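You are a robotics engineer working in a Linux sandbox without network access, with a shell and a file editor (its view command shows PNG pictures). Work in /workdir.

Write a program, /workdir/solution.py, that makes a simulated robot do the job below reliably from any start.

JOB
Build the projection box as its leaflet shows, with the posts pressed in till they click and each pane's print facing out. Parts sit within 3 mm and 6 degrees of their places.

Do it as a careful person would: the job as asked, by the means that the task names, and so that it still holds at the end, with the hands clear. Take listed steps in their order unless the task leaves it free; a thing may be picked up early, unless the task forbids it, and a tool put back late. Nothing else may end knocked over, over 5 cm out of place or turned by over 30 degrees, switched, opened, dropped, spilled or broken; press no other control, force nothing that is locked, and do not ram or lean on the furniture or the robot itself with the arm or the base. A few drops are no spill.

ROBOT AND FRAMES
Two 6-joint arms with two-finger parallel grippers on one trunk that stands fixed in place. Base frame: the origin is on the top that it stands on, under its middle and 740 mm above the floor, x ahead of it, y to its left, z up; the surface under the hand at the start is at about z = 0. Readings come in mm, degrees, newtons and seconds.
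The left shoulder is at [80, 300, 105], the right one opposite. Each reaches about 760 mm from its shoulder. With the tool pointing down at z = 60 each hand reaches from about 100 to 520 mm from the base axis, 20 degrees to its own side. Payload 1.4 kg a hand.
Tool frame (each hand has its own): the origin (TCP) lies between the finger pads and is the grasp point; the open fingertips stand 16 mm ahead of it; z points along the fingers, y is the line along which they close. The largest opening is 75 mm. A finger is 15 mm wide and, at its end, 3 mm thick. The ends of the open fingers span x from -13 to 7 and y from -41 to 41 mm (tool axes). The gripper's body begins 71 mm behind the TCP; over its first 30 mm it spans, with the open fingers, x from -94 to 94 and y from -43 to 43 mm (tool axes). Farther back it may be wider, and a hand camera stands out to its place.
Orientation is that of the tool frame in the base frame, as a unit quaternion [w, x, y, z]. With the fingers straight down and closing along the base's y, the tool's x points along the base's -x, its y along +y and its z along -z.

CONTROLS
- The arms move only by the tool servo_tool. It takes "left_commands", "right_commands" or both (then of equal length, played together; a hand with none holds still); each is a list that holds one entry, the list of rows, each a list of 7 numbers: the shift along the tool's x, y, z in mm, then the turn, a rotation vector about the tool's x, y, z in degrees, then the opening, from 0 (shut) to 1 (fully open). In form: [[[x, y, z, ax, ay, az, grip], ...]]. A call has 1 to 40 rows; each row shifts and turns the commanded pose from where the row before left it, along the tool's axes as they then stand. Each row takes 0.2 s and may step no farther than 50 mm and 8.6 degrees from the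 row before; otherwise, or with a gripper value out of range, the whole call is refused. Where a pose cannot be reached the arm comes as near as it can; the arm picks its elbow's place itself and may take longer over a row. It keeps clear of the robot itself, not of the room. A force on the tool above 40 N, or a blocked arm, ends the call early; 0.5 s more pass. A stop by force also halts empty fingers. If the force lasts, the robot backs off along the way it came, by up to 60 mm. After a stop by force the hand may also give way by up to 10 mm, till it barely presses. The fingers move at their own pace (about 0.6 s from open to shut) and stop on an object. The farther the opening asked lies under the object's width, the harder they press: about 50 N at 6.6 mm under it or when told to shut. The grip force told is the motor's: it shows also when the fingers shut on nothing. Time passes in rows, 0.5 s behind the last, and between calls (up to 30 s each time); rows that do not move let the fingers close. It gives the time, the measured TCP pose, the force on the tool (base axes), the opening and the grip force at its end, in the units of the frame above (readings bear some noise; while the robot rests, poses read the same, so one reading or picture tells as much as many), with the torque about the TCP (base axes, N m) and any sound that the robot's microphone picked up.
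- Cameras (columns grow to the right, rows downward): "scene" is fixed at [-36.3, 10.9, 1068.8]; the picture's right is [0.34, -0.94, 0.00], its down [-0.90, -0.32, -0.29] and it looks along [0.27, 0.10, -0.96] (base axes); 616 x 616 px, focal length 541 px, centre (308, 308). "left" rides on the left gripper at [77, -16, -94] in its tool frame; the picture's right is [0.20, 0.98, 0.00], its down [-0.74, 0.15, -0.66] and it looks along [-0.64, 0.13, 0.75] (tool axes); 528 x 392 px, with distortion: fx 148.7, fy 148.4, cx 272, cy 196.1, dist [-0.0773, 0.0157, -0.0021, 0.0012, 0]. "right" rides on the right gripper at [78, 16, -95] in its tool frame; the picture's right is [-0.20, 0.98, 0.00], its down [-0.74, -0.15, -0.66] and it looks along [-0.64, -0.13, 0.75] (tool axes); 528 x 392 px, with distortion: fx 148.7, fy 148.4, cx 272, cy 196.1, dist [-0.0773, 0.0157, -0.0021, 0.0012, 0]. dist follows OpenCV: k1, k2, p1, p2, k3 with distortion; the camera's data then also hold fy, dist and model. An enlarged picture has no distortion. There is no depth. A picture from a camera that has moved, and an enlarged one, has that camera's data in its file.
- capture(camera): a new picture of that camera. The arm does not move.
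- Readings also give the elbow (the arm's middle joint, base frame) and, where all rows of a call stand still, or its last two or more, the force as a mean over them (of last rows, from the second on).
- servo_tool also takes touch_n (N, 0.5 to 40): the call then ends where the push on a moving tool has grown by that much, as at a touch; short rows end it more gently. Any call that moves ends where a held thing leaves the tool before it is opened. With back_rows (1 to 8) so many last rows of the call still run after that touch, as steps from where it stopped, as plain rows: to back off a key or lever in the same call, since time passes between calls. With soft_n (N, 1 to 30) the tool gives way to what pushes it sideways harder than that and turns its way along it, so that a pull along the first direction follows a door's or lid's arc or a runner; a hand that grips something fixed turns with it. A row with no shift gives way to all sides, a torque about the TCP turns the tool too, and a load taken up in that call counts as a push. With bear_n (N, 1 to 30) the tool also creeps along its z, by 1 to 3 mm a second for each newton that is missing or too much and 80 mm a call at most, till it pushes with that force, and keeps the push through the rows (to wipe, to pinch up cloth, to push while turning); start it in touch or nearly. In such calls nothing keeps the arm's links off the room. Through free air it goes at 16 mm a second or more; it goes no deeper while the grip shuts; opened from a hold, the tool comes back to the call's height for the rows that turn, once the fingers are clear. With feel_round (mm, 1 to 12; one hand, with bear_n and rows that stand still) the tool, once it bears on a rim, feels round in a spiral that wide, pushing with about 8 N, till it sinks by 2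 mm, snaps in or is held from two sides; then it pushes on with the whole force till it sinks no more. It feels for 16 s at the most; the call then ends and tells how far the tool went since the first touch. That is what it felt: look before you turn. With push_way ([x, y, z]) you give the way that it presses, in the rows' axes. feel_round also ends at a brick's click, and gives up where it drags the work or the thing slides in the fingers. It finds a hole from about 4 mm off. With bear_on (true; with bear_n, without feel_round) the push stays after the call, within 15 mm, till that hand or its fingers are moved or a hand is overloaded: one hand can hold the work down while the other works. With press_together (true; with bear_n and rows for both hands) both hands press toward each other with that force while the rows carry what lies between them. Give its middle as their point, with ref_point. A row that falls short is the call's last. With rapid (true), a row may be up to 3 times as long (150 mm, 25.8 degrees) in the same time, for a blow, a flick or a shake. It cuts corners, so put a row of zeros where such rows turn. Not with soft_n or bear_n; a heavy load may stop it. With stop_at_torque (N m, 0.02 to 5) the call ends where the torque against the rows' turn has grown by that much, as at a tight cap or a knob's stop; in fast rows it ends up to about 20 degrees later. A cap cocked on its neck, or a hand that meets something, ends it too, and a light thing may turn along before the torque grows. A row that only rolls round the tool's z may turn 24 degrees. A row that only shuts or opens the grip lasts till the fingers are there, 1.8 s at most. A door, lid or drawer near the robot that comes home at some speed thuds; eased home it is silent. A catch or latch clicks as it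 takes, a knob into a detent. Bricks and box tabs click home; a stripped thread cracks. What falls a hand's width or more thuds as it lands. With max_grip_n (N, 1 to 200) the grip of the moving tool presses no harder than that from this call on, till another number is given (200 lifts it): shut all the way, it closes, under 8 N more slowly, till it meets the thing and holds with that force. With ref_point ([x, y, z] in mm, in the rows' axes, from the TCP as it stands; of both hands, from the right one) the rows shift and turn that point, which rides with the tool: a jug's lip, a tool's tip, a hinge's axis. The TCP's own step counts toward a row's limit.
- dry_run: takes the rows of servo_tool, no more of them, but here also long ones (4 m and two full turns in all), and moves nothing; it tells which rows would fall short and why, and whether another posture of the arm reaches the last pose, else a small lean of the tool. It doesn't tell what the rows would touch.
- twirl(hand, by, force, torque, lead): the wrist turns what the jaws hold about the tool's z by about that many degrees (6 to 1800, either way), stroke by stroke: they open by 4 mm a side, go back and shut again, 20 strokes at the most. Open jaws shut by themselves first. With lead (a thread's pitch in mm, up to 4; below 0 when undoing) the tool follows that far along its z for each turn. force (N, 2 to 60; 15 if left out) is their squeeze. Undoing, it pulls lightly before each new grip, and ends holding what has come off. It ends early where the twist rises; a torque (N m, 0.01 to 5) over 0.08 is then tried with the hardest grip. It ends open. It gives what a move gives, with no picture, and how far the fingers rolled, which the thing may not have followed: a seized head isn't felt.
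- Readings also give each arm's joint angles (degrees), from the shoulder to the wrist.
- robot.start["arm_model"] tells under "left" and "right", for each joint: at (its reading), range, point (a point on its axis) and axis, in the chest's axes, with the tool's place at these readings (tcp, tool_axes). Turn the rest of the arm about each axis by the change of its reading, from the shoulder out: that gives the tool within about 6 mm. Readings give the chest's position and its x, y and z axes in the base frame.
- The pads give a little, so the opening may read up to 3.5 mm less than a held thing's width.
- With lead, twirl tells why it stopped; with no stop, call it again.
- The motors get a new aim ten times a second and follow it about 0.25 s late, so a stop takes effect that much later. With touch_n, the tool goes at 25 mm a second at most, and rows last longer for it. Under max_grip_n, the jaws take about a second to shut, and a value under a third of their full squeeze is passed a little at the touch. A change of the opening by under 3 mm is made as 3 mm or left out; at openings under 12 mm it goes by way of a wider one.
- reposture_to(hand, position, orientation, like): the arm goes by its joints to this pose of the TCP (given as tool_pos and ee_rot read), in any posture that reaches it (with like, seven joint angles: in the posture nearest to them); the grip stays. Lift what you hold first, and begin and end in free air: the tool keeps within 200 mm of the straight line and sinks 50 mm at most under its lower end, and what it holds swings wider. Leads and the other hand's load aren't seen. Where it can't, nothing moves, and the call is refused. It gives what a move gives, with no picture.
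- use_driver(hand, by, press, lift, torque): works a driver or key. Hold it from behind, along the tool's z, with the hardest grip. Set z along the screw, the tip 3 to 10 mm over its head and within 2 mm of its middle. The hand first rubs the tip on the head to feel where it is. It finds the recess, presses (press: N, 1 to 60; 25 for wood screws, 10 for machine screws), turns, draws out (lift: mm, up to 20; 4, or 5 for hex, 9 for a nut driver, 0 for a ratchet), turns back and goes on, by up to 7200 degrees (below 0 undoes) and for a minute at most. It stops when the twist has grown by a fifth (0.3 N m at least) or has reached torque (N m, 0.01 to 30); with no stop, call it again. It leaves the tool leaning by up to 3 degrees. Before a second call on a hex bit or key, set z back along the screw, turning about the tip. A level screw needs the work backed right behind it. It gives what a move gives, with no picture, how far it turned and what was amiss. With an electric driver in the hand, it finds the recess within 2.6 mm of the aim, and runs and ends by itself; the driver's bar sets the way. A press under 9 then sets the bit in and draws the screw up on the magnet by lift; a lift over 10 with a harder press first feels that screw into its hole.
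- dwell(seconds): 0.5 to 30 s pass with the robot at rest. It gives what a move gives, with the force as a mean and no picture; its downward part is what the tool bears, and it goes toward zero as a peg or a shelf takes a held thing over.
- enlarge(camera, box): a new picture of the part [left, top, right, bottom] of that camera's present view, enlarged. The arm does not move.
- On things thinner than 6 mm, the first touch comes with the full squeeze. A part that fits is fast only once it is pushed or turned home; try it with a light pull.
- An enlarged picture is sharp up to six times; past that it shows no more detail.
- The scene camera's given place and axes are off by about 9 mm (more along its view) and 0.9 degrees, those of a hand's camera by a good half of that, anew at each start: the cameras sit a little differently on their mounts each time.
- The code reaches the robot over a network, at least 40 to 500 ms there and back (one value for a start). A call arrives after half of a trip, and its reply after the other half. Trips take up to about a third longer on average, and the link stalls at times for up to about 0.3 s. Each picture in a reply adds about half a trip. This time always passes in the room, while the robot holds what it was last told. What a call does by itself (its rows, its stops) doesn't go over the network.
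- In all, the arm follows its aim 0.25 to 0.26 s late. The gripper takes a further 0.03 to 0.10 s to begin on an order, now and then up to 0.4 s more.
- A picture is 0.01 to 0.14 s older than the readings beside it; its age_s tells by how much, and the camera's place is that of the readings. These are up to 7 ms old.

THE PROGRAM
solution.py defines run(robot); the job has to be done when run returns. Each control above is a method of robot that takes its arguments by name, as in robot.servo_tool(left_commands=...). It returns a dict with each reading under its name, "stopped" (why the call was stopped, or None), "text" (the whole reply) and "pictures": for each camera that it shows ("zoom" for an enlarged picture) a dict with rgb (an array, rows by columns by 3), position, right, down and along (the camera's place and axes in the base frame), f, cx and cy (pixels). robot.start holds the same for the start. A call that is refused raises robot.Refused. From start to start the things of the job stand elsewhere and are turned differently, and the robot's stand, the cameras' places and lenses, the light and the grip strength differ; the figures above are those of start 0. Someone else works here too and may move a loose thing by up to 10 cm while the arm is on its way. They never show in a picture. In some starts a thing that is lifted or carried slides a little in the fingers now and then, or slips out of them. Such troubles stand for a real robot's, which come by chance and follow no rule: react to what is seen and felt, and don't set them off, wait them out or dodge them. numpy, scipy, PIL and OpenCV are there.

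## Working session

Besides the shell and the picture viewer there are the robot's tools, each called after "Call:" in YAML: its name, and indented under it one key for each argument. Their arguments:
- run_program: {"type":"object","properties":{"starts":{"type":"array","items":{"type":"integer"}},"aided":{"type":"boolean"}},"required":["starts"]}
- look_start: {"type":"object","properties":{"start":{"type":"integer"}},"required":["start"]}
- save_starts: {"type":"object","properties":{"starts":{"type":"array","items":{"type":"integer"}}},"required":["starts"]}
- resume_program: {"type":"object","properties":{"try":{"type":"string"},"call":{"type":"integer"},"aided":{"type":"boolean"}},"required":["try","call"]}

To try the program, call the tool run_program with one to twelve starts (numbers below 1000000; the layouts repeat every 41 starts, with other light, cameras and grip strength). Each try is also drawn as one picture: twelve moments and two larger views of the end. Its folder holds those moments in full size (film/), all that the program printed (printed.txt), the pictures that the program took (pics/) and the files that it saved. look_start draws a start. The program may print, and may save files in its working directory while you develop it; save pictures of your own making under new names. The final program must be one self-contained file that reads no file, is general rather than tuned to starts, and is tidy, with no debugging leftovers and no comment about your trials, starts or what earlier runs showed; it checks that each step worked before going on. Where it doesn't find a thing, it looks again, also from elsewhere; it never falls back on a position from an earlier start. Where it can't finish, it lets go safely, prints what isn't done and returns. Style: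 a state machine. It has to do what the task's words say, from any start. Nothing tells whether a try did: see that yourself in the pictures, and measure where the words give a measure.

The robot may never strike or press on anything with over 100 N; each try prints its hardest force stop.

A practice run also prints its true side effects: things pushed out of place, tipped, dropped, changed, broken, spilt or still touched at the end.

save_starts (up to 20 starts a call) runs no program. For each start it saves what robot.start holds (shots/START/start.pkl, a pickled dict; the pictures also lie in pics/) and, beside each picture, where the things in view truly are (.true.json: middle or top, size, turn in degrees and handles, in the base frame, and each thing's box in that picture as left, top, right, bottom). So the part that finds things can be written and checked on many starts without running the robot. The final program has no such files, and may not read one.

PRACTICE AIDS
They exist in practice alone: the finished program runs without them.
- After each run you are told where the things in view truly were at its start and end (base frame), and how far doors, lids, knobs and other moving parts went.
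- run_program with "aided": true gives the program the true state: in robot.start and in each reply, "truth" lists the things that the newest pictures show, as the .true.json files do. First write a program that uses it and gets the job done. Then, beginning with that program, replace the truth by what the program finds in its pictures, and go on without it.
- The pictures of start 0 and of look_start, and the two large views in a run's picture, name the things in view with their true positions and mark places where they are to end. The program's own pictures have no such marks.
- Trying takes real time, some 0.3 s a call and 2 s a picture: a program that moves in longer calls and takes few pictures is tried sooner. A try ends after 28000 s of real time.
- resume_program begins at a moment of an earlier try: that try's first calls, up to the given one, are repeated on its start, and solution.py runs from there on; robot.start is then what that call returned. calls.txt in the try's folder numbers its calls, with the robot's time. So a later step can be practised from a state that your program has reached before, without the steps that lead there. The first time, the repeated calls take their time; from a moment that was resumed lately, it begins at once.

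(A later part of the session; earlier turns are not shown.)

```bash
cd /workdir && ls && wc -l src/*.py *.py && cat src/a_geometry.py
```

```text
__pycache__
dev.py
exp.py
g1.py
g2.py
g3.py
g4.py
g5.py
g6.py
geo0.py
kin0.py
lib.py
pics
runs
shots
solution.py
src
start0
tmp
tools.py
  178 src/a_geometry.py
  254 src/b_vision.py
  167 src/c_kinematics.py
  128 src/d_arm.py
   15 dev.py
   42 exp.py
   10 g1.py
   35 g2.py
   18 g3.py
   33 g4.py
   18 g5.py
   17 g6.py
   86 geo0.py
   19 kin0.py
  117 lib.py
   30 solution.py
   10 tools.py
 1177 total
import itertools

import cv2
import numpy as np
from scipy.optimize import least_squares
from scipy.spatial.transform import Rotation

# ----------------------------------------------------------------------------- rigid motions
# Poses are 4 x 4 matrices in mm; a twist is a shift (mm) and a rotation vector (degrees).

EX, EY, EZ = np.eye(3)
DEG = np.pi / 180
DOWN = np.diag([-1.0, 1.0, -1.0])


def rot(v):
    return Rotation.from_rotvec(np.asarray(v, float) * DEG).as_matrix()


def rotvec(R):
    return Rotation.from_matrix(R).as_rotvec() / DEG


def about(axis, angle):
    """Rotation (or stack of rotations) about the coordinate axis 0, 1 or 2."""
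    angle = np.asarray(angle, float) * DEG
    i, j = (axis + 1) % 3, (axis + 2) % 3
    R = np.zeros(angle.shape + (3, 3))
    R[..., axis, axis] = 1
    R[..., i, i] = R[..., j, j] = np.cos(angle)
    R[..., j, i] = np.sin(angle)
    R[..., i, j] = -np.sin(angle)
    return R


def pose(p=(0, 0, 0), R=np.eye(3)):
    p, R = np.asarray(p, float), np.asarray(R, float)
    T = np.zeros(np.broadcast_shapes(p.shape[:-1], R.shape[:-2]) + (4, 4))
    T[..., :3, :3], T[..., :3, 3], T[..., 3, 3] = R, p, 1
    return T


def flat(x, y, z, yaw):
    return pose((x, y, z), about(2, yaw))


def inv(T):
    R = np.swapaxes(T[..., :3, :3], -1, -2)
    return pose(-(R @ T[..., :3, 3:])[..., 0], R)


def apply(T, X):
    return np.asarray(X, float) @ np.swapaxes(T[..., :3, :3], -1, -2) + (T[..., None, :3, 3] if T.ndim > 2 else T[:3, 3])


def step(twist):
    twist = np.asarray(twist, float)
    return pose(twist[..., :3], rot(twist[..., 3:]))


def twist(T):
    return np.concatenate([T[..., :3, 3], rotvec(T[..., :3, :3])], -1)


def offset(A, B):
    """Shift and turn from A to B, in the axes that both are given in."""
    return np.r_[B[:3, 3] - A[:3, 3], rotvec(B[:3, :3] @ A[:3, :3].T)]


def moved(T, shift=(0, 0, 0), turn=(0, 0, 0)):
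    return pose(T[..., :3, 3] + shift, rot(turn) @ T[..., :3, :3])


def raised(T, height):
    return moved(T, (0, 0, height))


def between(A, B, n):
    """n poses on the straight way from A to B, B included."""
    d = offset(A, B) * (np.arange(1, n + 1) / n)[:, None]
    return pose(A[:3, 3] + d[:, :3], rot(d[:, 3:]) @ A[:3, :3])


def adjoint(T):
    """Carries a small twist in T's own frame over to the frame that T is given in."""
    R, A = T[:3, :3], np.zeros((6, 6))
    A[:3, :3] = A[3:, 3:] = R
    A[:3, 3:] = np.cross(T[:3, 3], R.T).T * DEG
    return A


def spread(*sigmas):
    """Covariance of a twist from six standard deviations, or from one for shifts and one for turns."""
    return np.diag(np.square(np.repeat(sigmas, 6 // len(sigmas)).astype(float)))


def carry(cov, T):
    A = adjoint(T)
    return A @ cov @ A.T


def wrap(angle, period=360):
    return (angle + period / 2) % period - period / 2


def yaw_of(T):
    return np.arctan2(T[1, 0] - T[0, 1], T[0, 0] + T[1, 1]) / DEG


def tilt_of(T):
    return np.arccos(np.clip(T[2, 2], -1, 1)) / DEG


def norm(v):
    return np.linalg.norm(v, axis=-1)


def unit(v):
    return v / np.maximum(norm(v), 1e-9)[..., None]


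class Boxes:
    """A set of oriented boxes."""

    def __init__(self, frames=(), halves=()):
        self.frames = np.array(frames, float).reshape(-1, 4, 4)
        self.halves = np.array(halves, float).reshape(-1, 3)

    @staticmethod
    def spanning(*corners):
        lo, hi = np.array(corners, float).reshape(-1, 2, 3).transpose(1, 0, 2)
        return Boxes(pose((lo + hi) / 2), abs(hi - lo) / 2)

    def __add__(self, other):
        return Boxes(np.r_[self.frames, other.frames], np.r_[self.halves, other.halves])

    def at(self, T):
        return Boxes(T @ self.frames, self.halves)

    def grown(self, margin):
        return Boxes(self.frames, np.maximum(self.halves + margin, 0.01))

    def corners(self):
        signs = np.array(list(itertools.product((-1, 1), repeat=3)))
        return apply(self.frames, signs * self.halves[:, None]).reshape(-1, 3)

    def skin(self, pitch):
        """Points on the boxes' faces, at most pitch apart."""
        points = []
        for frame, half in zip(self.frames, self.halves):
            axes = [np.linspace(-h, h, int(np.ceil(2 * h / pitch)) + 1) for h in half]
            grid = np.stack(np.meshgrid(*axes), -1).reshape(-1, 3)
            points.append(apply(frame, grid[(abs(grid) > half - 1e-6).any(1)]))
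        return np.concatenate(points)

    def distance(self, X):
        """Signed distance of each point to the nearest box."""
        X = np.asarray(X, np.float32)
        best = np.full(X.shape[:-1], 999, np.float32)
        for frame, half in zip(self.frames.astype(np.float32), self.halves.astype(np.float32)):
            d = abs((X - frame[:3, 3]) @ frame[:3, :3]) - half
            out = np.maximum(d, 0)
            outside = np.sqrt(out[..., 0] ** 2 + out[..., 1] ** 2 + out[..., 2] ** 2)
            inside = np.minimum(np.maximum(np.maximum(d[..., 0], d[..., 1]), d[..., 2]), 0)
            best = np.minimum(best, outside + inside)
        return best

    def hit(self, eye, X, near, far):
        """Which of the rays from the eye through X meet a box between these fractions of the way."""
        if not len(self.frames):
            return np.zeros(len(X), bool)
        back = inv(self.frames)
        origin = apply(back, eye[None])
        ray = apply(back, X) - origin
        ray[abs(ray) < 1e-9] = 1e-9
        a, b = (-self.halves[:, None] - origin) / ray, (self.halves[:, None] - origin) / ray
        enter, leave = np.minimum(a, b).max(-1), np.maximum(a, b).min(-1)
        return (np.maximum(enter, near) < np.minimum(leave, far)).any(0)
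```

```bash
cd /workdir && cat src/b_vision.py
```

```text
# ----------------------------------------------------------------------------- pictures and edge models

# An edge's kind: weights on log red, green and blue that come out near 1 for "inside less outside".
DARK, BRIGHT, ORANGE, GREEN, BLUE, YELLOW, PALE_GREEN, PALE_BLUE, PALE_YELLOW, CREASE, STROKE = range(11)
GREY = np.ones(3) / 3
EDGE_WEIGHTS = np.array([-GREY / 0.25, GREY / 0.15, [3.3, -2.0, -1.3], [-3.3, 4.0, -0.7], [-3.3, 0, 3.3], [1.7, 1.7, -3.4],
                         [-6, 9, -3], [-8, 0, 8], [3.5, 3.5, -7], GREY / 0.10, GREY / 0.15], np.float32)
RANDOM = np.random.default_rng(0)


class Picture:
    """A picture without lens distortion."""

    def __init__(self, data):
        self.f = np.array([data["f"], data.get("fy", data["f"])], float)
        self.centre = np.array([data["cx"], data["cy"]]) - 0.5
        self.rgb = np.ascontiguousarray(data["rgb"])
        if data.get("dist") is not None:
            K = np.array([[self.f[0], 0, self.centre[0]], [0, self.f[1], self.centre[1]], [0, 0, 1]])
            self.rgb = cv2.undistort(self.rgb, K, np.array(data["dist"], float))
        self.size = np.array(self.rgb.shape[1::-1])
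        self.blurred = {}

    def log(self, sigma):
        if sigma not in self.blurred:
            self.blurred[sigma] = np.log(cv2.GaussianBlur(self.rgb.astype(np.float32), (0, 0), sigma) + 18)
        return self.blurred[sigma]

    def project(self, X):
        return self.centre + self.f * X[..., :2] / np.maximum(X[..., 2:], 1)

    def rays(self, uv):
        uv = np.asarray(uv, float)
        return unit(np.concatenate([(uv - self.centre) / self.f, np.ones(uv.shape[:-1] + (1,))], -1))

    def holds(self, uv, margin):
        return ((uv > margin) & (uv < self.size - 1 - margin)).all(-1)

    def read(self, uv, sigma):
        grid = uv.astype(np.float32).reshape(-1, uv.shape[-2], 2)
        return cv2.remap(self.log(sigma), grid, None, cv2.INTER_LINEAR, borderMode=cv2.BORDER_REPLICATE).reshape(uv.shape[:-1] + (3,))


class Model:
    """The edges by which a thing is recognised, as points a millimetre apart, and the solids that hide them."""

    def __init__(self):
        self.rows = np.zeros((0, 17))
        self.opaque = Boxes()
        self.rounds = []

    @staticmethod
    def _rows(P, tangent, inward, faces, kind, crease):
        return np.column_stack([P] + [np.broadcast_to(v, P.shape) for v in (tangent, inward, *faces)]
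                               + [np.full(len(P), kind), np.full(len(P), crease)])

    @staticmethod
    def _line(a, b, inward, faces, kind, crease):
        a, b = np.array(a, float), np.array(b, float)
        n = max(int(norm(b - a)), 2)
        return Model._rows(a + (np.arange(1, n) / n)[:, None] * (b - a), unit(b - a), inward, faces, kind, crease)

    def line(self, a, b, inward, kind, face=(0, 0, 0)):
        """A mark on a face; one without a face shows from both sides."""
        self.rows = np.r_[self.rows, self._line(a, b, inward, (face, face), kind, kind)]

    def outline(self, corners, kind, face=(0, 0, 0), trim=0.0):
        corners = np.array(corners, float)
        for a, b in zip(corners, np.roll(corners, -1, 0)):
            along = unit(b - a)
            inward = corners.mean(0) - a
            self.line(a + trim * along, b - trim * along, unit(inward - inward @ along * along), kind, face)

    def rectangle(self, x, y, z, kind, face=(0, 0, 0), trim=0.0):
        self.outline([(x[0], y[0], z), (x[1], y[0], z), (x[1], y[1], z), (x[0], y[1], z)], kind, face, trim)

    def circle(self, centre, radius, kind, face=(0, 0, 0), wall=0, crease=None):
        """A circle round z; with a wall, the rim of a cylinder; a negative wall puts the inside outside."""
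        angle = np.linspace(0, 2 * np.pi, int(2 * np.pi * radius), endpoint=False)
        out = np.column_stack([np.cos(angle), np.sin(angle), 0 * angle])
        inward = -out - face if wall > 0 else out if wall < 0 else -out
        rows = self._rows(centre + radius * out, np.cross(EZ, out), inward, (face, out if wall > 0 else face),
                          kind, kind if crease is None else crease)
        self.rows = np.r_[self.rows, rows]

    def edge(self, a, b, faces, kind, crease=CREASE):
        """A solid's edge between two faces: of that kind against the background, a crease where both faces show."""
        self.rows = np.r_[self.rows, self._line(a, b, -np.add(*faces), faces, kind, crease)]

    def box(self, lo, hi, kind, crease=CREASE, skip=lambda a, b: False, opaque=True):
        ends = np.array([lo, hi], float)
        for axis, i, j in itertools.product(range(3), (0, 1), (0, 1)):
            u, v = (axis + 1) % 3, (axis + 2) % 3
            a, b = ends.copy()
            a[u] = b[u] = ends[i, u]
            a[v] = b[v] = ends[j, v]
            if not skip(a, b):
                self.edge(a, b, ((2 * i - 1) * np.eye(3)[u], (2 * j - 1) * np.eye(3)[v]), kind, crease)
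        if opaque:
            self.opaque += Boxes.spanning(lo, hi)

    def cylinder(self, x, y, z, radius, kind):
        """The wall of a cylinder along z."""
        self.rounds.append((np.array([x, y, 0.0]), z, radius, kind))
        half = (radius * np.cos(np.pi / 8), radius * np.sin(np.pi / 8), (z[1] - z[0]) / 2)
        self.opaque += Boxes([flat(x, y, np.mean(z), a) for a in (0, 45, 90, 135)], [half] * 4)

    def visible(self, eye, blockers=None):
        """Points, tangents, inward directions and kinds of the edges that show from the eye."""
        rows = [self.rows]
        for centre, z, radius, kind in self.rounds:
            away = (eye - centre) * (1, 1, 0)
            if norm(away) > 1.05 * radius:
                for side in (-1, 1):
                    out = about(2, side * np.arccos(radius / norm(away)) / DEG) @ unit(away)
                    foot = centre + radius * out
                    rows.append(self._line(foot + z[0] * EZ, foot + z[1] * EZ, -out, (unit(away), -unit(away)), kind, CREASE))
        rows = np.concatenate(rows)
        sight = unit(eye - rows[:, :3])
        facing = np.column_stack([(rows[:, k:k + 3] * sight).sum(1) for k in (9, 12)])
        marks = (rows[:, 9:12] == rows[:, 12:15]).all(1)
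        kinds = np.where(facing.min(1) > 0, rows[:, 16], rows[:, 15]).astype(int)
        keep = ((facing.max(1) > 0.03) | ~rows[:, 9:15].any(1)) & (kinds >= 0)
        rows, kinds, marks = rows[keep], kinds[keep], marks[keep]
        P, solid = rows[:, :3], self.opaque.grown(-0.15)
        beyond = P - 0.6 * unit(rows[:, 6:9])
        kinds[~marks & solid.hit(eye, beyond, 1.0, 9.0) & (kinds != DARK)] = CREASE
        keep = ~solid.hit(eye, P, 0.0, 0.995)
        if blockers is not None:
            keep &= ~blockers.hit(eye, P, 0.0, 0.99)
        return P[keep], rows[keep, 3:6], rows[keep, 6:9], kinds[keep]


class Edges:
    """A model's visible edges in one picture, thinned to a given spacing in pixels."""

    def __init__(self, visible, picture, X, spacing, margin=3):
        P, tangent, inward, kinds = visible
        centre = apply(X, P)
        uv = picture.project(centre)
        along = picture.project(apply(X, P + tangent)) - uv
        inside = picture.holds(uv, margin) & (centre[:, 2] > 15)
        count = np.floor(np.cumsum(np.minimum(norm(along), spacing) * inside) / spacing)
        keep = np.diff(count, prepend=0) > 0
        normal = unit(along[keep] @ np.array([[0, 1], [-1, 0]]))
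        toward = picture.project(apply(X, P[keep] + inward[keep])) - uv[keep]
        self.normal = normal * np.where((normal * toward).sum(1) < 0, -1, 1)[:, None]
        self.P, self.uv, self.kinds, self.picture = P[keep], uv[keep], kinds[keep], picture

    def strengths(self, X, sigma):
        """How strongly the blurred picture shows each edge, for a stack of poses."""
        uv = self.picture.project(apply(X, self.P))
        gap = self.normal * (1.0 + sigma)
        jump = ((self.picture.read(uv + gap, sigma) - self.picture.read(uv - gap, sigma)) * EDGE_WEIGHTS[self.kinds]).sum(-1)
        jump = np.where(self.kinds == CREASE, 0.5 * abs(jump), jump) * (self.kinds != STROKE)
        return np.tanh(jump) * self.picture.holds(uv, 0)

    def peaks(self, reach):
        """Offsets along the normal and strengths of the three best edges in the picture near each point."""
        s = np.arange(-reach - 3, reach + 3.1, 0.5)
        side = self.normal @ np.array([[0, 1], [-1, 0]])
        line = self.uv[:, None] + s[:, None] * self.normal[:, None]
        colour = sum(self.picture.read(line + k * side[:, None], 0.7) for k in (-1.5, 0, 1.5)) / 3
        level = (colour * EDGE_WEIGHTS[self.kinds][:, None]).sum(-1)
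        jump = level[:, 7:-3] - level[:, 3:-7]
        jump = np.where((self.kinds == CREASE)[:, None], abs(jump), jump)
        dip = np.minimum(level[:, 10:], level[:, :-10]) * 0.5 + (level[:, 10:] + level[:, :-10]) * 0.25 - level[:, 5:-5]
        response = np.where((self.kinds == STROKE)[:, None], dip, jump)
        a, b, c = response[:, :-2], response[:, 1:-1], response[:, 2:]
        height = np.where((b > a) & (b >= c) & (b > 0.25), b, 0)
        best = np.argsort(-np.tanh(height) * (1 - 0.5 * abs(s[6:-6]) / reach), 1)[:, :3]
        place = s[6:-6] + 0.25 * np.clip((c - a) / np.maximum(2 * b - a - c, 1e-6), -1, 1)
        return np.take_along_axis(place, best, 1), np.tanh(np.take_along_axis(height, best, 1))

    def errors(self, X):
        """How far each point has moved along its normal at pose X, and how that changes with a twist."""
        C = apply(X, self.P)
        n = self.normal * self.picture.f
        slope = np.column_stack([n, -(n * C[:, :2]).sum(1) / C[:, 2]]) / C[:, 2:] @ X[:3, :3]
        moved_by = ((self.picture.project(C) - self.uv) * self.normal).sum(1)
        return moved_by, np.column_stack([slope, np.cross(self.P, slope) * DEG])


class Fit:
    """A pose in the camera's frame, its covariance, the number of edge points in view and the share of them found."""

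    def __init__(self, X, cov, count, share, doubt):
        self.X, self.cov, self.count, self.share, self.doubt = X, cov, count, share, doubt
        self.score = share * min(count / 60, 1) ** 0.5 - 0.004 * doubt


def refine(model, pictures, X, prior, cov, blockers, reaches):
    """Pulls the model's edges onto the pictures' edges."""
    pull = np.linalg.inv(cov)
    information, count, share = pull, 0, 0.0
    for reach in reaches:
        visible = model.visible(inv(X)[:3, 3], blockers and blockers.at(inv(X)))
        sets = [e for e in (Edges(visible, p, X, 4.0 if reach < 5 else 6.0) for p in pictures) if len(e.P)]
        if not sets:
            return Fit(X, cov, 0, 0.0, 0.0)
        places, strengths = (np.concatenate(v) for v in zip(*(e.peaks(reach) for e in sets)))
        for sigma in np.maximum(reach * np.array([0.55, 0.4, 0.3, 0.25]), 0.7):
            moved_by, J = (np.concatenate(v) for v in zip(*(e.errors(X) for e in sets)))
            gaps = places - moved_by[:, None]
            votes = strengths ** 2 * np.exp(-0.5 * (gaps / sigma) ** 2)
            total = votes.sum(1)
            gap = (votes * gaps).sum(1) / np.maximum(total, 1e-9)
            weight = total / (total + 0.15) / max(1.2, 0.6 * sigma) ** 2
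            information = pull + J.T @ (J * weight[:, None])
            X = X @ step(np.linalg.solve(information, J.T @ (weight * gap) - pull @ twist(inv(prior) @ X)))
        count, share = len(gap), float(((abs(gaps) < 1.3) & (strengths > 0.3)).any(1).mean())
    away = twist(inv(prior) @ X)
    return Fit(X, np.linalg.inv(information), count, share, away @ pull @ away)


def search(model, picture, prior, cov, blockers, keep, tries):
    """The few most promising poses round a prior, by sampling ever closer round the best so far."""
    edges = Edges(model.visible(inv(prior)[:3, 3], blockers and blockers.at(inv(prior))), picture, prior, 4.0, -40)
    if len(edges.P) < 8:
        return []
    pick = np.linspace(0, len(edges.P) - 1, min(len(edges.P), 110)).astype(int)
    edges.P, edges.uv, edges.normal, edges.kinds = edges.P[pick], edges.uv[pick], edges.normal[pick], edges.kinds[pick]
    root = np.linalg.cholesky(cov)
    J = edges.errors(prior)[1] @ root
    effects, axes = np.linalg.eigh(J.T @ J / len(J))
    effects = np.sqrt(np.maximum(effects, 1e-9))
    if effects[-1] < 1.5:
        return [(1.0, prior)]
    seeds, scale = np.zeros((1, 6)), np.full(6, 1.2)
    for sigma in [s for s in (9, 5, 3) if s < 0.5 * effects[-1]] + [1.5]:
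        z = np.r_[seeds, seeds[RANDOM.integers(len(seeds), size=tries)] + (RANDOM.normal(size=(tries, 6)) * scale) @ axes.T]
        scores = edges.strengths(prior @ step(z @ root.T), sigma).mean(1) - 0.004 * (z ** 2).sum(1)
        order = np.argsort(-scores)[:tries // 25]
        seeds, scores, scale = z[order], scores[order], np.minimum(0.6 * sigma / effects, 0.6)
    chosen = []
    for k, seed in enumerate(seeds):
        if len(chosen) < keep and all(norm((seed - seeds[c]) @ axes * effects) > 3 for c in chosen):
            chosen.append(k)
    return [(scores[k], prior @ step(root @ seeds[k])) for k in chosen]


def fit(model, pictures, priors, cov, blockers=None, keep=3, tries=1200):
    """The best fit near any of the priors; the first picture is the widest. All poses are in the camera's frame."""
    starts = [(score, X, prior) for prior in priors for score, X in search(model, pictures[0], prior, cov, blockers, keep, tries)]
    starts = sorted(starts, key=lambda s: -s[0])[:keep + len(priors) // 3]
    if len(priors) == 1:
        starts.append((0.0, priors[0], priors[0]))
    rough = [(refine(model, pictures[:1], X, prior, cov, blockers, (7, 4, 2.5)), prior) for _, X, prior in starts]
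    if not rough:
        return Fit(priors[0], cov, 0, 0.0, 0.0)
    best, prior = max(rough, key=lambda r: r[0].score)
    return refine(model, pictures, best.X, prior, cov, blockers, (5, 3, 2.5) if len(pictures) > 1 else (2.5,))
```

```bash
cd /workdir && cat src/c_kinematics.py src/d_arm.py
```

```text
# ----------------------------------------------------------------------------- the arms' kinematics

SIDES = {"left": 1, "right": -1}
LIMITS = np.array([[-148, 173], [-88, 118], [2, 175], [-88, 88], [2, 178], [-118, 118]], float)
UPPER_ARM, FOREARM, WRIST, HAND = np.array([[0, 0, 264], [245, 0, 60], [0, 0, -74], [44, 0, 166.3]])
SHOULDER = 20 * EX


def foot_of(side):
    return np.array([60.0, 300.0 * side, 105.0])


def chain(side, q, stretch=np.zeros(4)):
    """The tool's pose and the places of shoulder, elbow, wrist and the wrist's centre, for (a stack of) joint angles."""
    def link(R, v, more=0.0):
        return (R @ v) * (1 + np.asarray(more)[..., None] / norm(v))

    q = np.moveaxis(np.asarray(q, float), -1, 0)
    stretch = np.moveaxis(stretch, -1, 0)
    R1 = about(2, -side * q[0])
    R4 = R1 @ about(1, q[1] + q[2] + q[3] - 180)
    R = R4 @ about(0, side * (q[4] - 90)) @ about(2, side * q[5]) @ DOWN
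    shoulder = foot_of(side) + link(R1, SHOULDER)
    elbow = shoulder + link(R1 @ about(1, q[1]), UPPER_ARM, stretch[0])
    wrist = elbow + link(R1 @ about(1, q[1] + q[2] - 90), FOREARM, stretch[1])
    centre = wrist + link(R4, WRIST, stretch[2])
    return pose(centre + link(R, HAND, stretch[3]), R), np.stack([shoulder, elbow, wrist, centre], -2)


def forward(side, q):
    return chain(side, q)[0]


def inverse(side, T):
    """Joint angles with the elbow up for (a stack of) tool poses; NaN where out of reach."""
    R = T[..., :3, :3]
    centre = T[..., :3, 3] - R @ HAND - foot_of(side)
    swing = np.arctan2(centre[..., 1], centre[..., 0]) / DEG
    M = about(2, -swing) @ R @ DOWN
    sway = np.arcsin(np.clip(-M[..., 1, 2], -1, 1)) / DEG
    pitch = np.arctan2(M[..., 0, 2], M[..., 2, 2])
    roll = np.arctan2(M[..., 1, 0], M[..., 1, 1]) / DEG
    x = norm(centre[..., :2]) - SHOULDER[0] - WRIST[2] * np.sin(pitch)
    z = centre[..., 2] - WRIST[2] * np.cos(pitch)
    a, b = norm(UPPER_ARM), norm(FOREARM)
    cosine = (x * x + z * z - a * a - b * b) / (2 * a * b)
    bend = np.arccos(np.where(abs(cosine) <= 1, cosine, np.nan))
    lean = (np.arctan2(x, z) - np.arctan2(b * np.sin(bend), a + b * cosine)) / DEG
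    elbow = (bend + np.arctan2(FOREARM[2], FOREARM[0])) / DEG
    return np.stack([-side * swing, lean, elbow, wrap(pitch / DEG - lean - elbow + 180), 90 + side * sway, side * roll], -1)


def room(q):
    """Degrees to the nearest joint limit."""
    return np.nan_to_num(np.minimum(q - LIMITS[:, 0], LIMITS[:, 1] - q).min(-1), nan=-999)


def jacobian(side, q):
    """The tool's twist, in its own frame, per degree of each joint."""
    return twist(inv(forward(side, q)) @ forward(side, q + 0.01 * np.eye(6))).T / 0.01


def gravity(side, q):
    """The torques (N m) that the arm's own weight puts on its joints, roughly."""
    T, points = chain(side, q)
    shoulder, elbow, wrist, centre = np.moveaxis(points, -2, 0)
    masses = [((shoulder + elbow) / 2, 1.3), ((elbow + wrist) / 2, 1.0), ((wrist + centre) / 2, 0.4),
              (centre + T[..., :3, :3] @ (10, 0, 60), 0.9)]
    across = about(2, -side * q[..., 0])[..., 1]
    axes = [(shoulder, across, 0), (elbow, across, 1), (wrist, across, 2),
            (centre, side * np.cross(across, unit(wrist - centre)), 3), (centre, -side * T[..., :3, 2], 3)]
    torques = [sum((np.cross(c - p, -0.00981 * m * EZ) * axis).sum(-1) for c, m in masses[k:]) for p, axis, k in axes]
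    return np.stack([0 * torques[0]] + torques, -1)


class Calibration:
    """Learns from sightings of the base where the hands and their cameras truly are for given readings."""

    # Per arm: joint zeros, sag per N m, backlash, gear error, the foot's pose, the camera's mount, link lengths.
    MEAN = np.r_[np.zeros(6), 0, 0.08, 0.08, 0.35, 0.5, 0.3, -0.17, -0.06, -0.02, -0.03, -0.06, -0.07, np.zeros(22)]
    SIGMA = np.r_[2.5, 1.5, 1.5, 3.5, 2.5, 4.0, 0.01, 0.06, 0.12, 0.15, 0.4, 0.6, np.full(6, 0.05), np.full(6, 0.3),
                  2, 2, 2, 0.4, 0.8, 0.5, 4, 4, 8, 0.4, 0.4, 0.4, 1.5, 1.5, 1.0, 1.0]
    N = len(MEAN)

    def __init__(self, mounts):
        self.mounts = mounts
        self.values = {side: self.MEAN.copy() for side in mounts}
        self.covs = {side: np.diag(self.SIGMA ** 2) for side in mounts}
        self.sightings = []
        self.places = []

    def tool(self, side, q, push=0.0, values=None):
        """The true tool pose for readings q; push is the way in which each motor last drove."""
        v = self.values[side] if values is None else values
        q = np.asarray(q, float)
        true = q + v[..., :6] + v[..., 6:12] * gravity(side, q) + v[..., 12:18] * push \
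            + v[..., 18:24] * (q - (0, 0, 90, 45, 90, 0)) / 60
        foot = pose(foot_of(side))
        return foot @ step(v[..., 24:30]) @ inv(foot) @ chain(side, true, v[..., 36:])[0]

    def mount(self, side, values=None):
        return self.mounts[side] @ step((self.values[side] if values is None else values)[..., 30:36])

    def readings(self, side, T, push=0.0, rounds=3):
        """The readings at which the tool is truly at T."""
        wanted = inverse(side, T)
        q = wanted - self.values[side][:6]
        for _ in range(rounds):
            good = np.isfinite(q).all(-1, keepdims=True)
            q = np.where(good, q + wanted - inverse(side, self.tool(side, np.where(good, q, 90.0), push)), np.nan)
        return q

    def _cameras(self, side, q, push):
        """The camera's poses, and their twists per parameter."""
        values = self.values[side] + np.r_[np.zeros((1, self.N)), np.diag(self.SIGMA) * 1e-3]
        C = self.tool(side, q[:, None], push[:, None], values) @ self.mount(side, values)
        J = twist((inv(C[:, :1]) @ C[:, 1:]).reshape(-1, 4, 4)).reshape(len(q), self.N, 6)
        return C[:, 0], np.swapaxes(J, 1, 2) / (self.SIGMA * 1e-3)

    def doubt(self, side, q):
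        """Covariance of the camera's pose, in its own frame."""
        J = self._cameras(side, q[None], np.zeros((1, 6)))[1][0]
        return J @ self.covs[side] @ J.T + carry(spread(0.8, 0.25), inv(self.mounts[side]))

    def new_place(self, B):
        """The base stands somewhere new from here on."""
        self.places.append(np.array([B[0, 3], B[1, 3], yaw_of(B)]))

    def base(self):
        x, y, yaw = self.places[-1]
        return flat(x, y, 0, yaw)

    def learn(self, side, q, push, found):
        """Adds a fit of the base and solves for both arms and all places of the base together."""
        self.sightings.append((side, q, push, found.X, found.cov, len(self.places) - 1))
        first = {s: k * self.N for k, s in enumerate(self.values)}
        size = 2 * self.N + 3 * len(self.places)
        for _ in range(4):
            H, g = np.eye(size) * 1e-6, np.zeros(size)
            for s, k in first.items():
                own = slice(k, k + self.N)
                H[own, own] += np.diag(self.SIGMA ** -2.0)
                g[own] += (self.MEAN - self.values[s]) / self.SIGMA ** 2
                mine = [m for m in self.sightings if m[0] == s]
                cameras = zip(*self._cameras(s, *(np.array([m[i] for m in mine]) for i in (1, 2)))) if mine else ()
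                for (_, _, _, X, cov, place), (C, JC) in zip(mine, cameras):
                    x, y, yaw = self.places[place]
                    B = flat(x, y, 0, yaw)
                    error = twist(inv(B) @ C @ X)
                    J = np.zeros((6, size))
                    J[:, own] = -adjoint(inv(X)) @ JC
                    column = 2 * self.N + 3 * place
                    J[:3, column:column + 2], J[5, column + 2] = B[:2, :3].T, 1
                    W = np.linalg.inv(cov + carry(spread(0.5, 0.12), inv(self.mounts[s] @ X)))
                    W /= 1 + error @ W @ error / 40 * (len(mine) > 3)
                    H += J.T @ W @ J
                    g += J.T @ W @ error
            cov = np.linalg.inv(H)
            change = cov @ g
            for s, k in first.items():
                self.values[s] = self.values[s] + change[k:k + self.N]
                self.covs[s] = cov[k:k + self.N, k:k + self.N]
            self.places = list(np.array(self.places) + change[2 * self.N:].reshape(-1, 3))
            if abs(change).max() < 0.05:
                break


# ----------------------------------------------------------------------------- driving an arm

FRICTION_LAG = np.array([0.37, 0.85, 0.92, 0.90, 0.70, 0.60])
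OPENING = 75.0


def camera_pose(data):
    u, _, v = np.linalg.svd(np.array([data["right"], data["down"], data["along"]], float).T)
    return pose(data["position"], u @ v)


def read_pose(reply, name):
    w, x, y, z = reply[name + "_ee_rot"]
    return pose(reply[name + "_tool_pos"], Rotation.from_quat([x, y, z, w]).as_matrix())


class Arm:
    """One arm, driven joint by joint. q is what its motors read, aim what they were last told."""

    def __init__(self, robot, name, calibration):
        self.robot, self.name, self.side, self.calibration = robot, name, SIDES[name], calibration
        self.lens = robot.start["pictures"][name]
        self.grip = 1.0
        self.read(robot.start)
        self.aim = self.q.copy()

    def read(self, reply):
        """Takes the readings; the tool's pose refines the joint angles, which are rounded."""
        self.reply = reply
        q = np.array(reply[self.name + "_joint angles"], float)[[0, 1, 3, 4, 5, 6]]
        weight = np.repeat([20.0, 25.0], 3)
        A = np.r_[jacobian(self.side, q) * weight[:, None], np.eye(6) * 30]
        b = np.r_[twist(inv(forward(self.side, q)) @ read_pose(reply, self.name)) * weight, np.zeros(6)]
        self.q = q + np.linalg.lstsq(A, b, rcond=None)[0]
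        self.width = reply[self.name + "_width"]
        self.force = np.array(reply.get(self.name + "_mean force", reply[self.name + "_ft_force"]), float)

    @property
    def push(self):
        return np.tanh((self.aim - self.q) / 0.2)

    @property
    def tool(self):
        return self.calibration.tool(self.side, self.q, self.push)

    @property
    def mount(self):
        return self.calibration.mount(self.side)

    @property
    def camera(self):
        return self.tool @ self.mount

    def readings(self, T, push=0.0):
        return self.calibration.readings(self.side, T, push)

    def rows(self, aims, grip):
        rows, here = [], forward(self.side, self.aim)
        for goal in forward(self.side, np.array(aims)):
            d = offset(here, goal)
            for there in between(here, goal, int(max(norm(d[:3]) / 48, norm(d[3:]) / 8.3)) + 1):
                rows.append([float(v) for v in twist(inv(here) @ there)] + [float(grip)])
                here = there
        return rows

    def drive(self, aims, grip=None, **options):
        """Sends the motors through these aims, 0.2 s each. Tells why the robot stopped early, if it did."""
        self.grip = self.grip if grip is None else grip
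        aims = np.clip(aims, LIMITS[:, 0] + 0.2, LIMITS[:, 1] - 0.2)
        rows = self.rows(aims, self.grip)
        for k in range(0, len(rows), 40):
            self.read(self.robot.servo_tool(**{self.name + "_commands": [rows[k:k + 40]]}, **options))
            if self.reply["stopped"]:
                self.aim = self.q.copy()
                return self.reply["stopped"]
        self.aim = aims[-1]
        return None

    def led(self, path, moves=0.15):
        """Aims that lead each joint along a path by its friction's lag."""
        aims, lead, last = [], self.aim - self.q, self.q
        for q in path:
            going = abs(q - last) > moves
            lead = np.where(going, np.sign(q - last) * FRICTION_LAG, lead)
            last = np.where(going, q, last)
            aims.append(q + lead)
        return aims

    def swing(self, corners, speed=1.0, grip=None):
        """Goes by straight lines of the joints through these postures, easing in and out."""
        corners = np.r_[self.q[None], np.reshape(corners, (-1, 6))]
        tools = forward(self.side, corners)
        costs = [max(abs(b - a).max() / 6, norm(B[:3, 3] - A[:3, 3]) / 35, 1e-3) / speed
                 for a, b, A, B in zip(corners, corners[1:], tools, tools[1:])]
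        marks = np.r_[0, np.cumsum(costs)]
        t = np.linspace(0, 1, int(marks[-1] * 1.25) + 4)[1:]
        t = 0.4 * t + 0.3 * (1 - np.cos(np.pi * t))
        path = np.column_stack([np.interp(t * marks[-1], marks, c) for c in corners.T])
        return self.drive(self.led(np.r_[path, path[-1:]]), grip)

    def line(self, T, pace):
        here = self.tool
        d = offset(here, T)
        return self.readings(between(here, T, int(max(norm(d[:3]) / pace, norm(d[3:]) / (0.4 * pace))) + 1))

    def glide(self, T, pace=6.0, grip=None, **options):
        """Moves the true tool straight to T, so many mm a row."""
        path = self.line(T, pace)
        return self.drive(self.led(np.r_[path, path[-1:]]), grip, **options)

    def shoot(self, points=None, margin=6):
        """A picture of the whole view, or one enlarged round these points of the camera's frame."""
        if points is None:
            return Picture(self.robot.capture(camera=self.name)["pictures"][self.name])
        lens = self.lens
        points = points[points[:, 2] > 0.35 * norm(points)]
        size = np.array(lens["rgb"].shape[1::-1])
        if not len(points):
            return self.shoot()
        K = np.array([[lens["f"], 0, lens["cx"]], [0, lens.get("fy", lens["f"]), lens["cy"]], [0, 0, 1]], float)
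        uv = cv2.projectPoints(points, np.zeros(3), np.zeros(3), K, np.array(lens.get("dist", np.zeros(5)), float))[0][:, 0]
        lo, hi = np.clip(uv.min(0) - margin, 0, size), np.clip(uv.max(0) + margin, 0, size)
        half = size * np.clip(((hi - lo) / size).max(), 1 / 6, 1) / 2
        middle = np.clip((lo + hi) / 2, half, size - half)
        box = [int(round(v)) for v in np.r_[middle - half, middle + half]]
        return Picture(self.robot.enlarge(camera=self.name, box=box)["pictures"]["zoom"])
```

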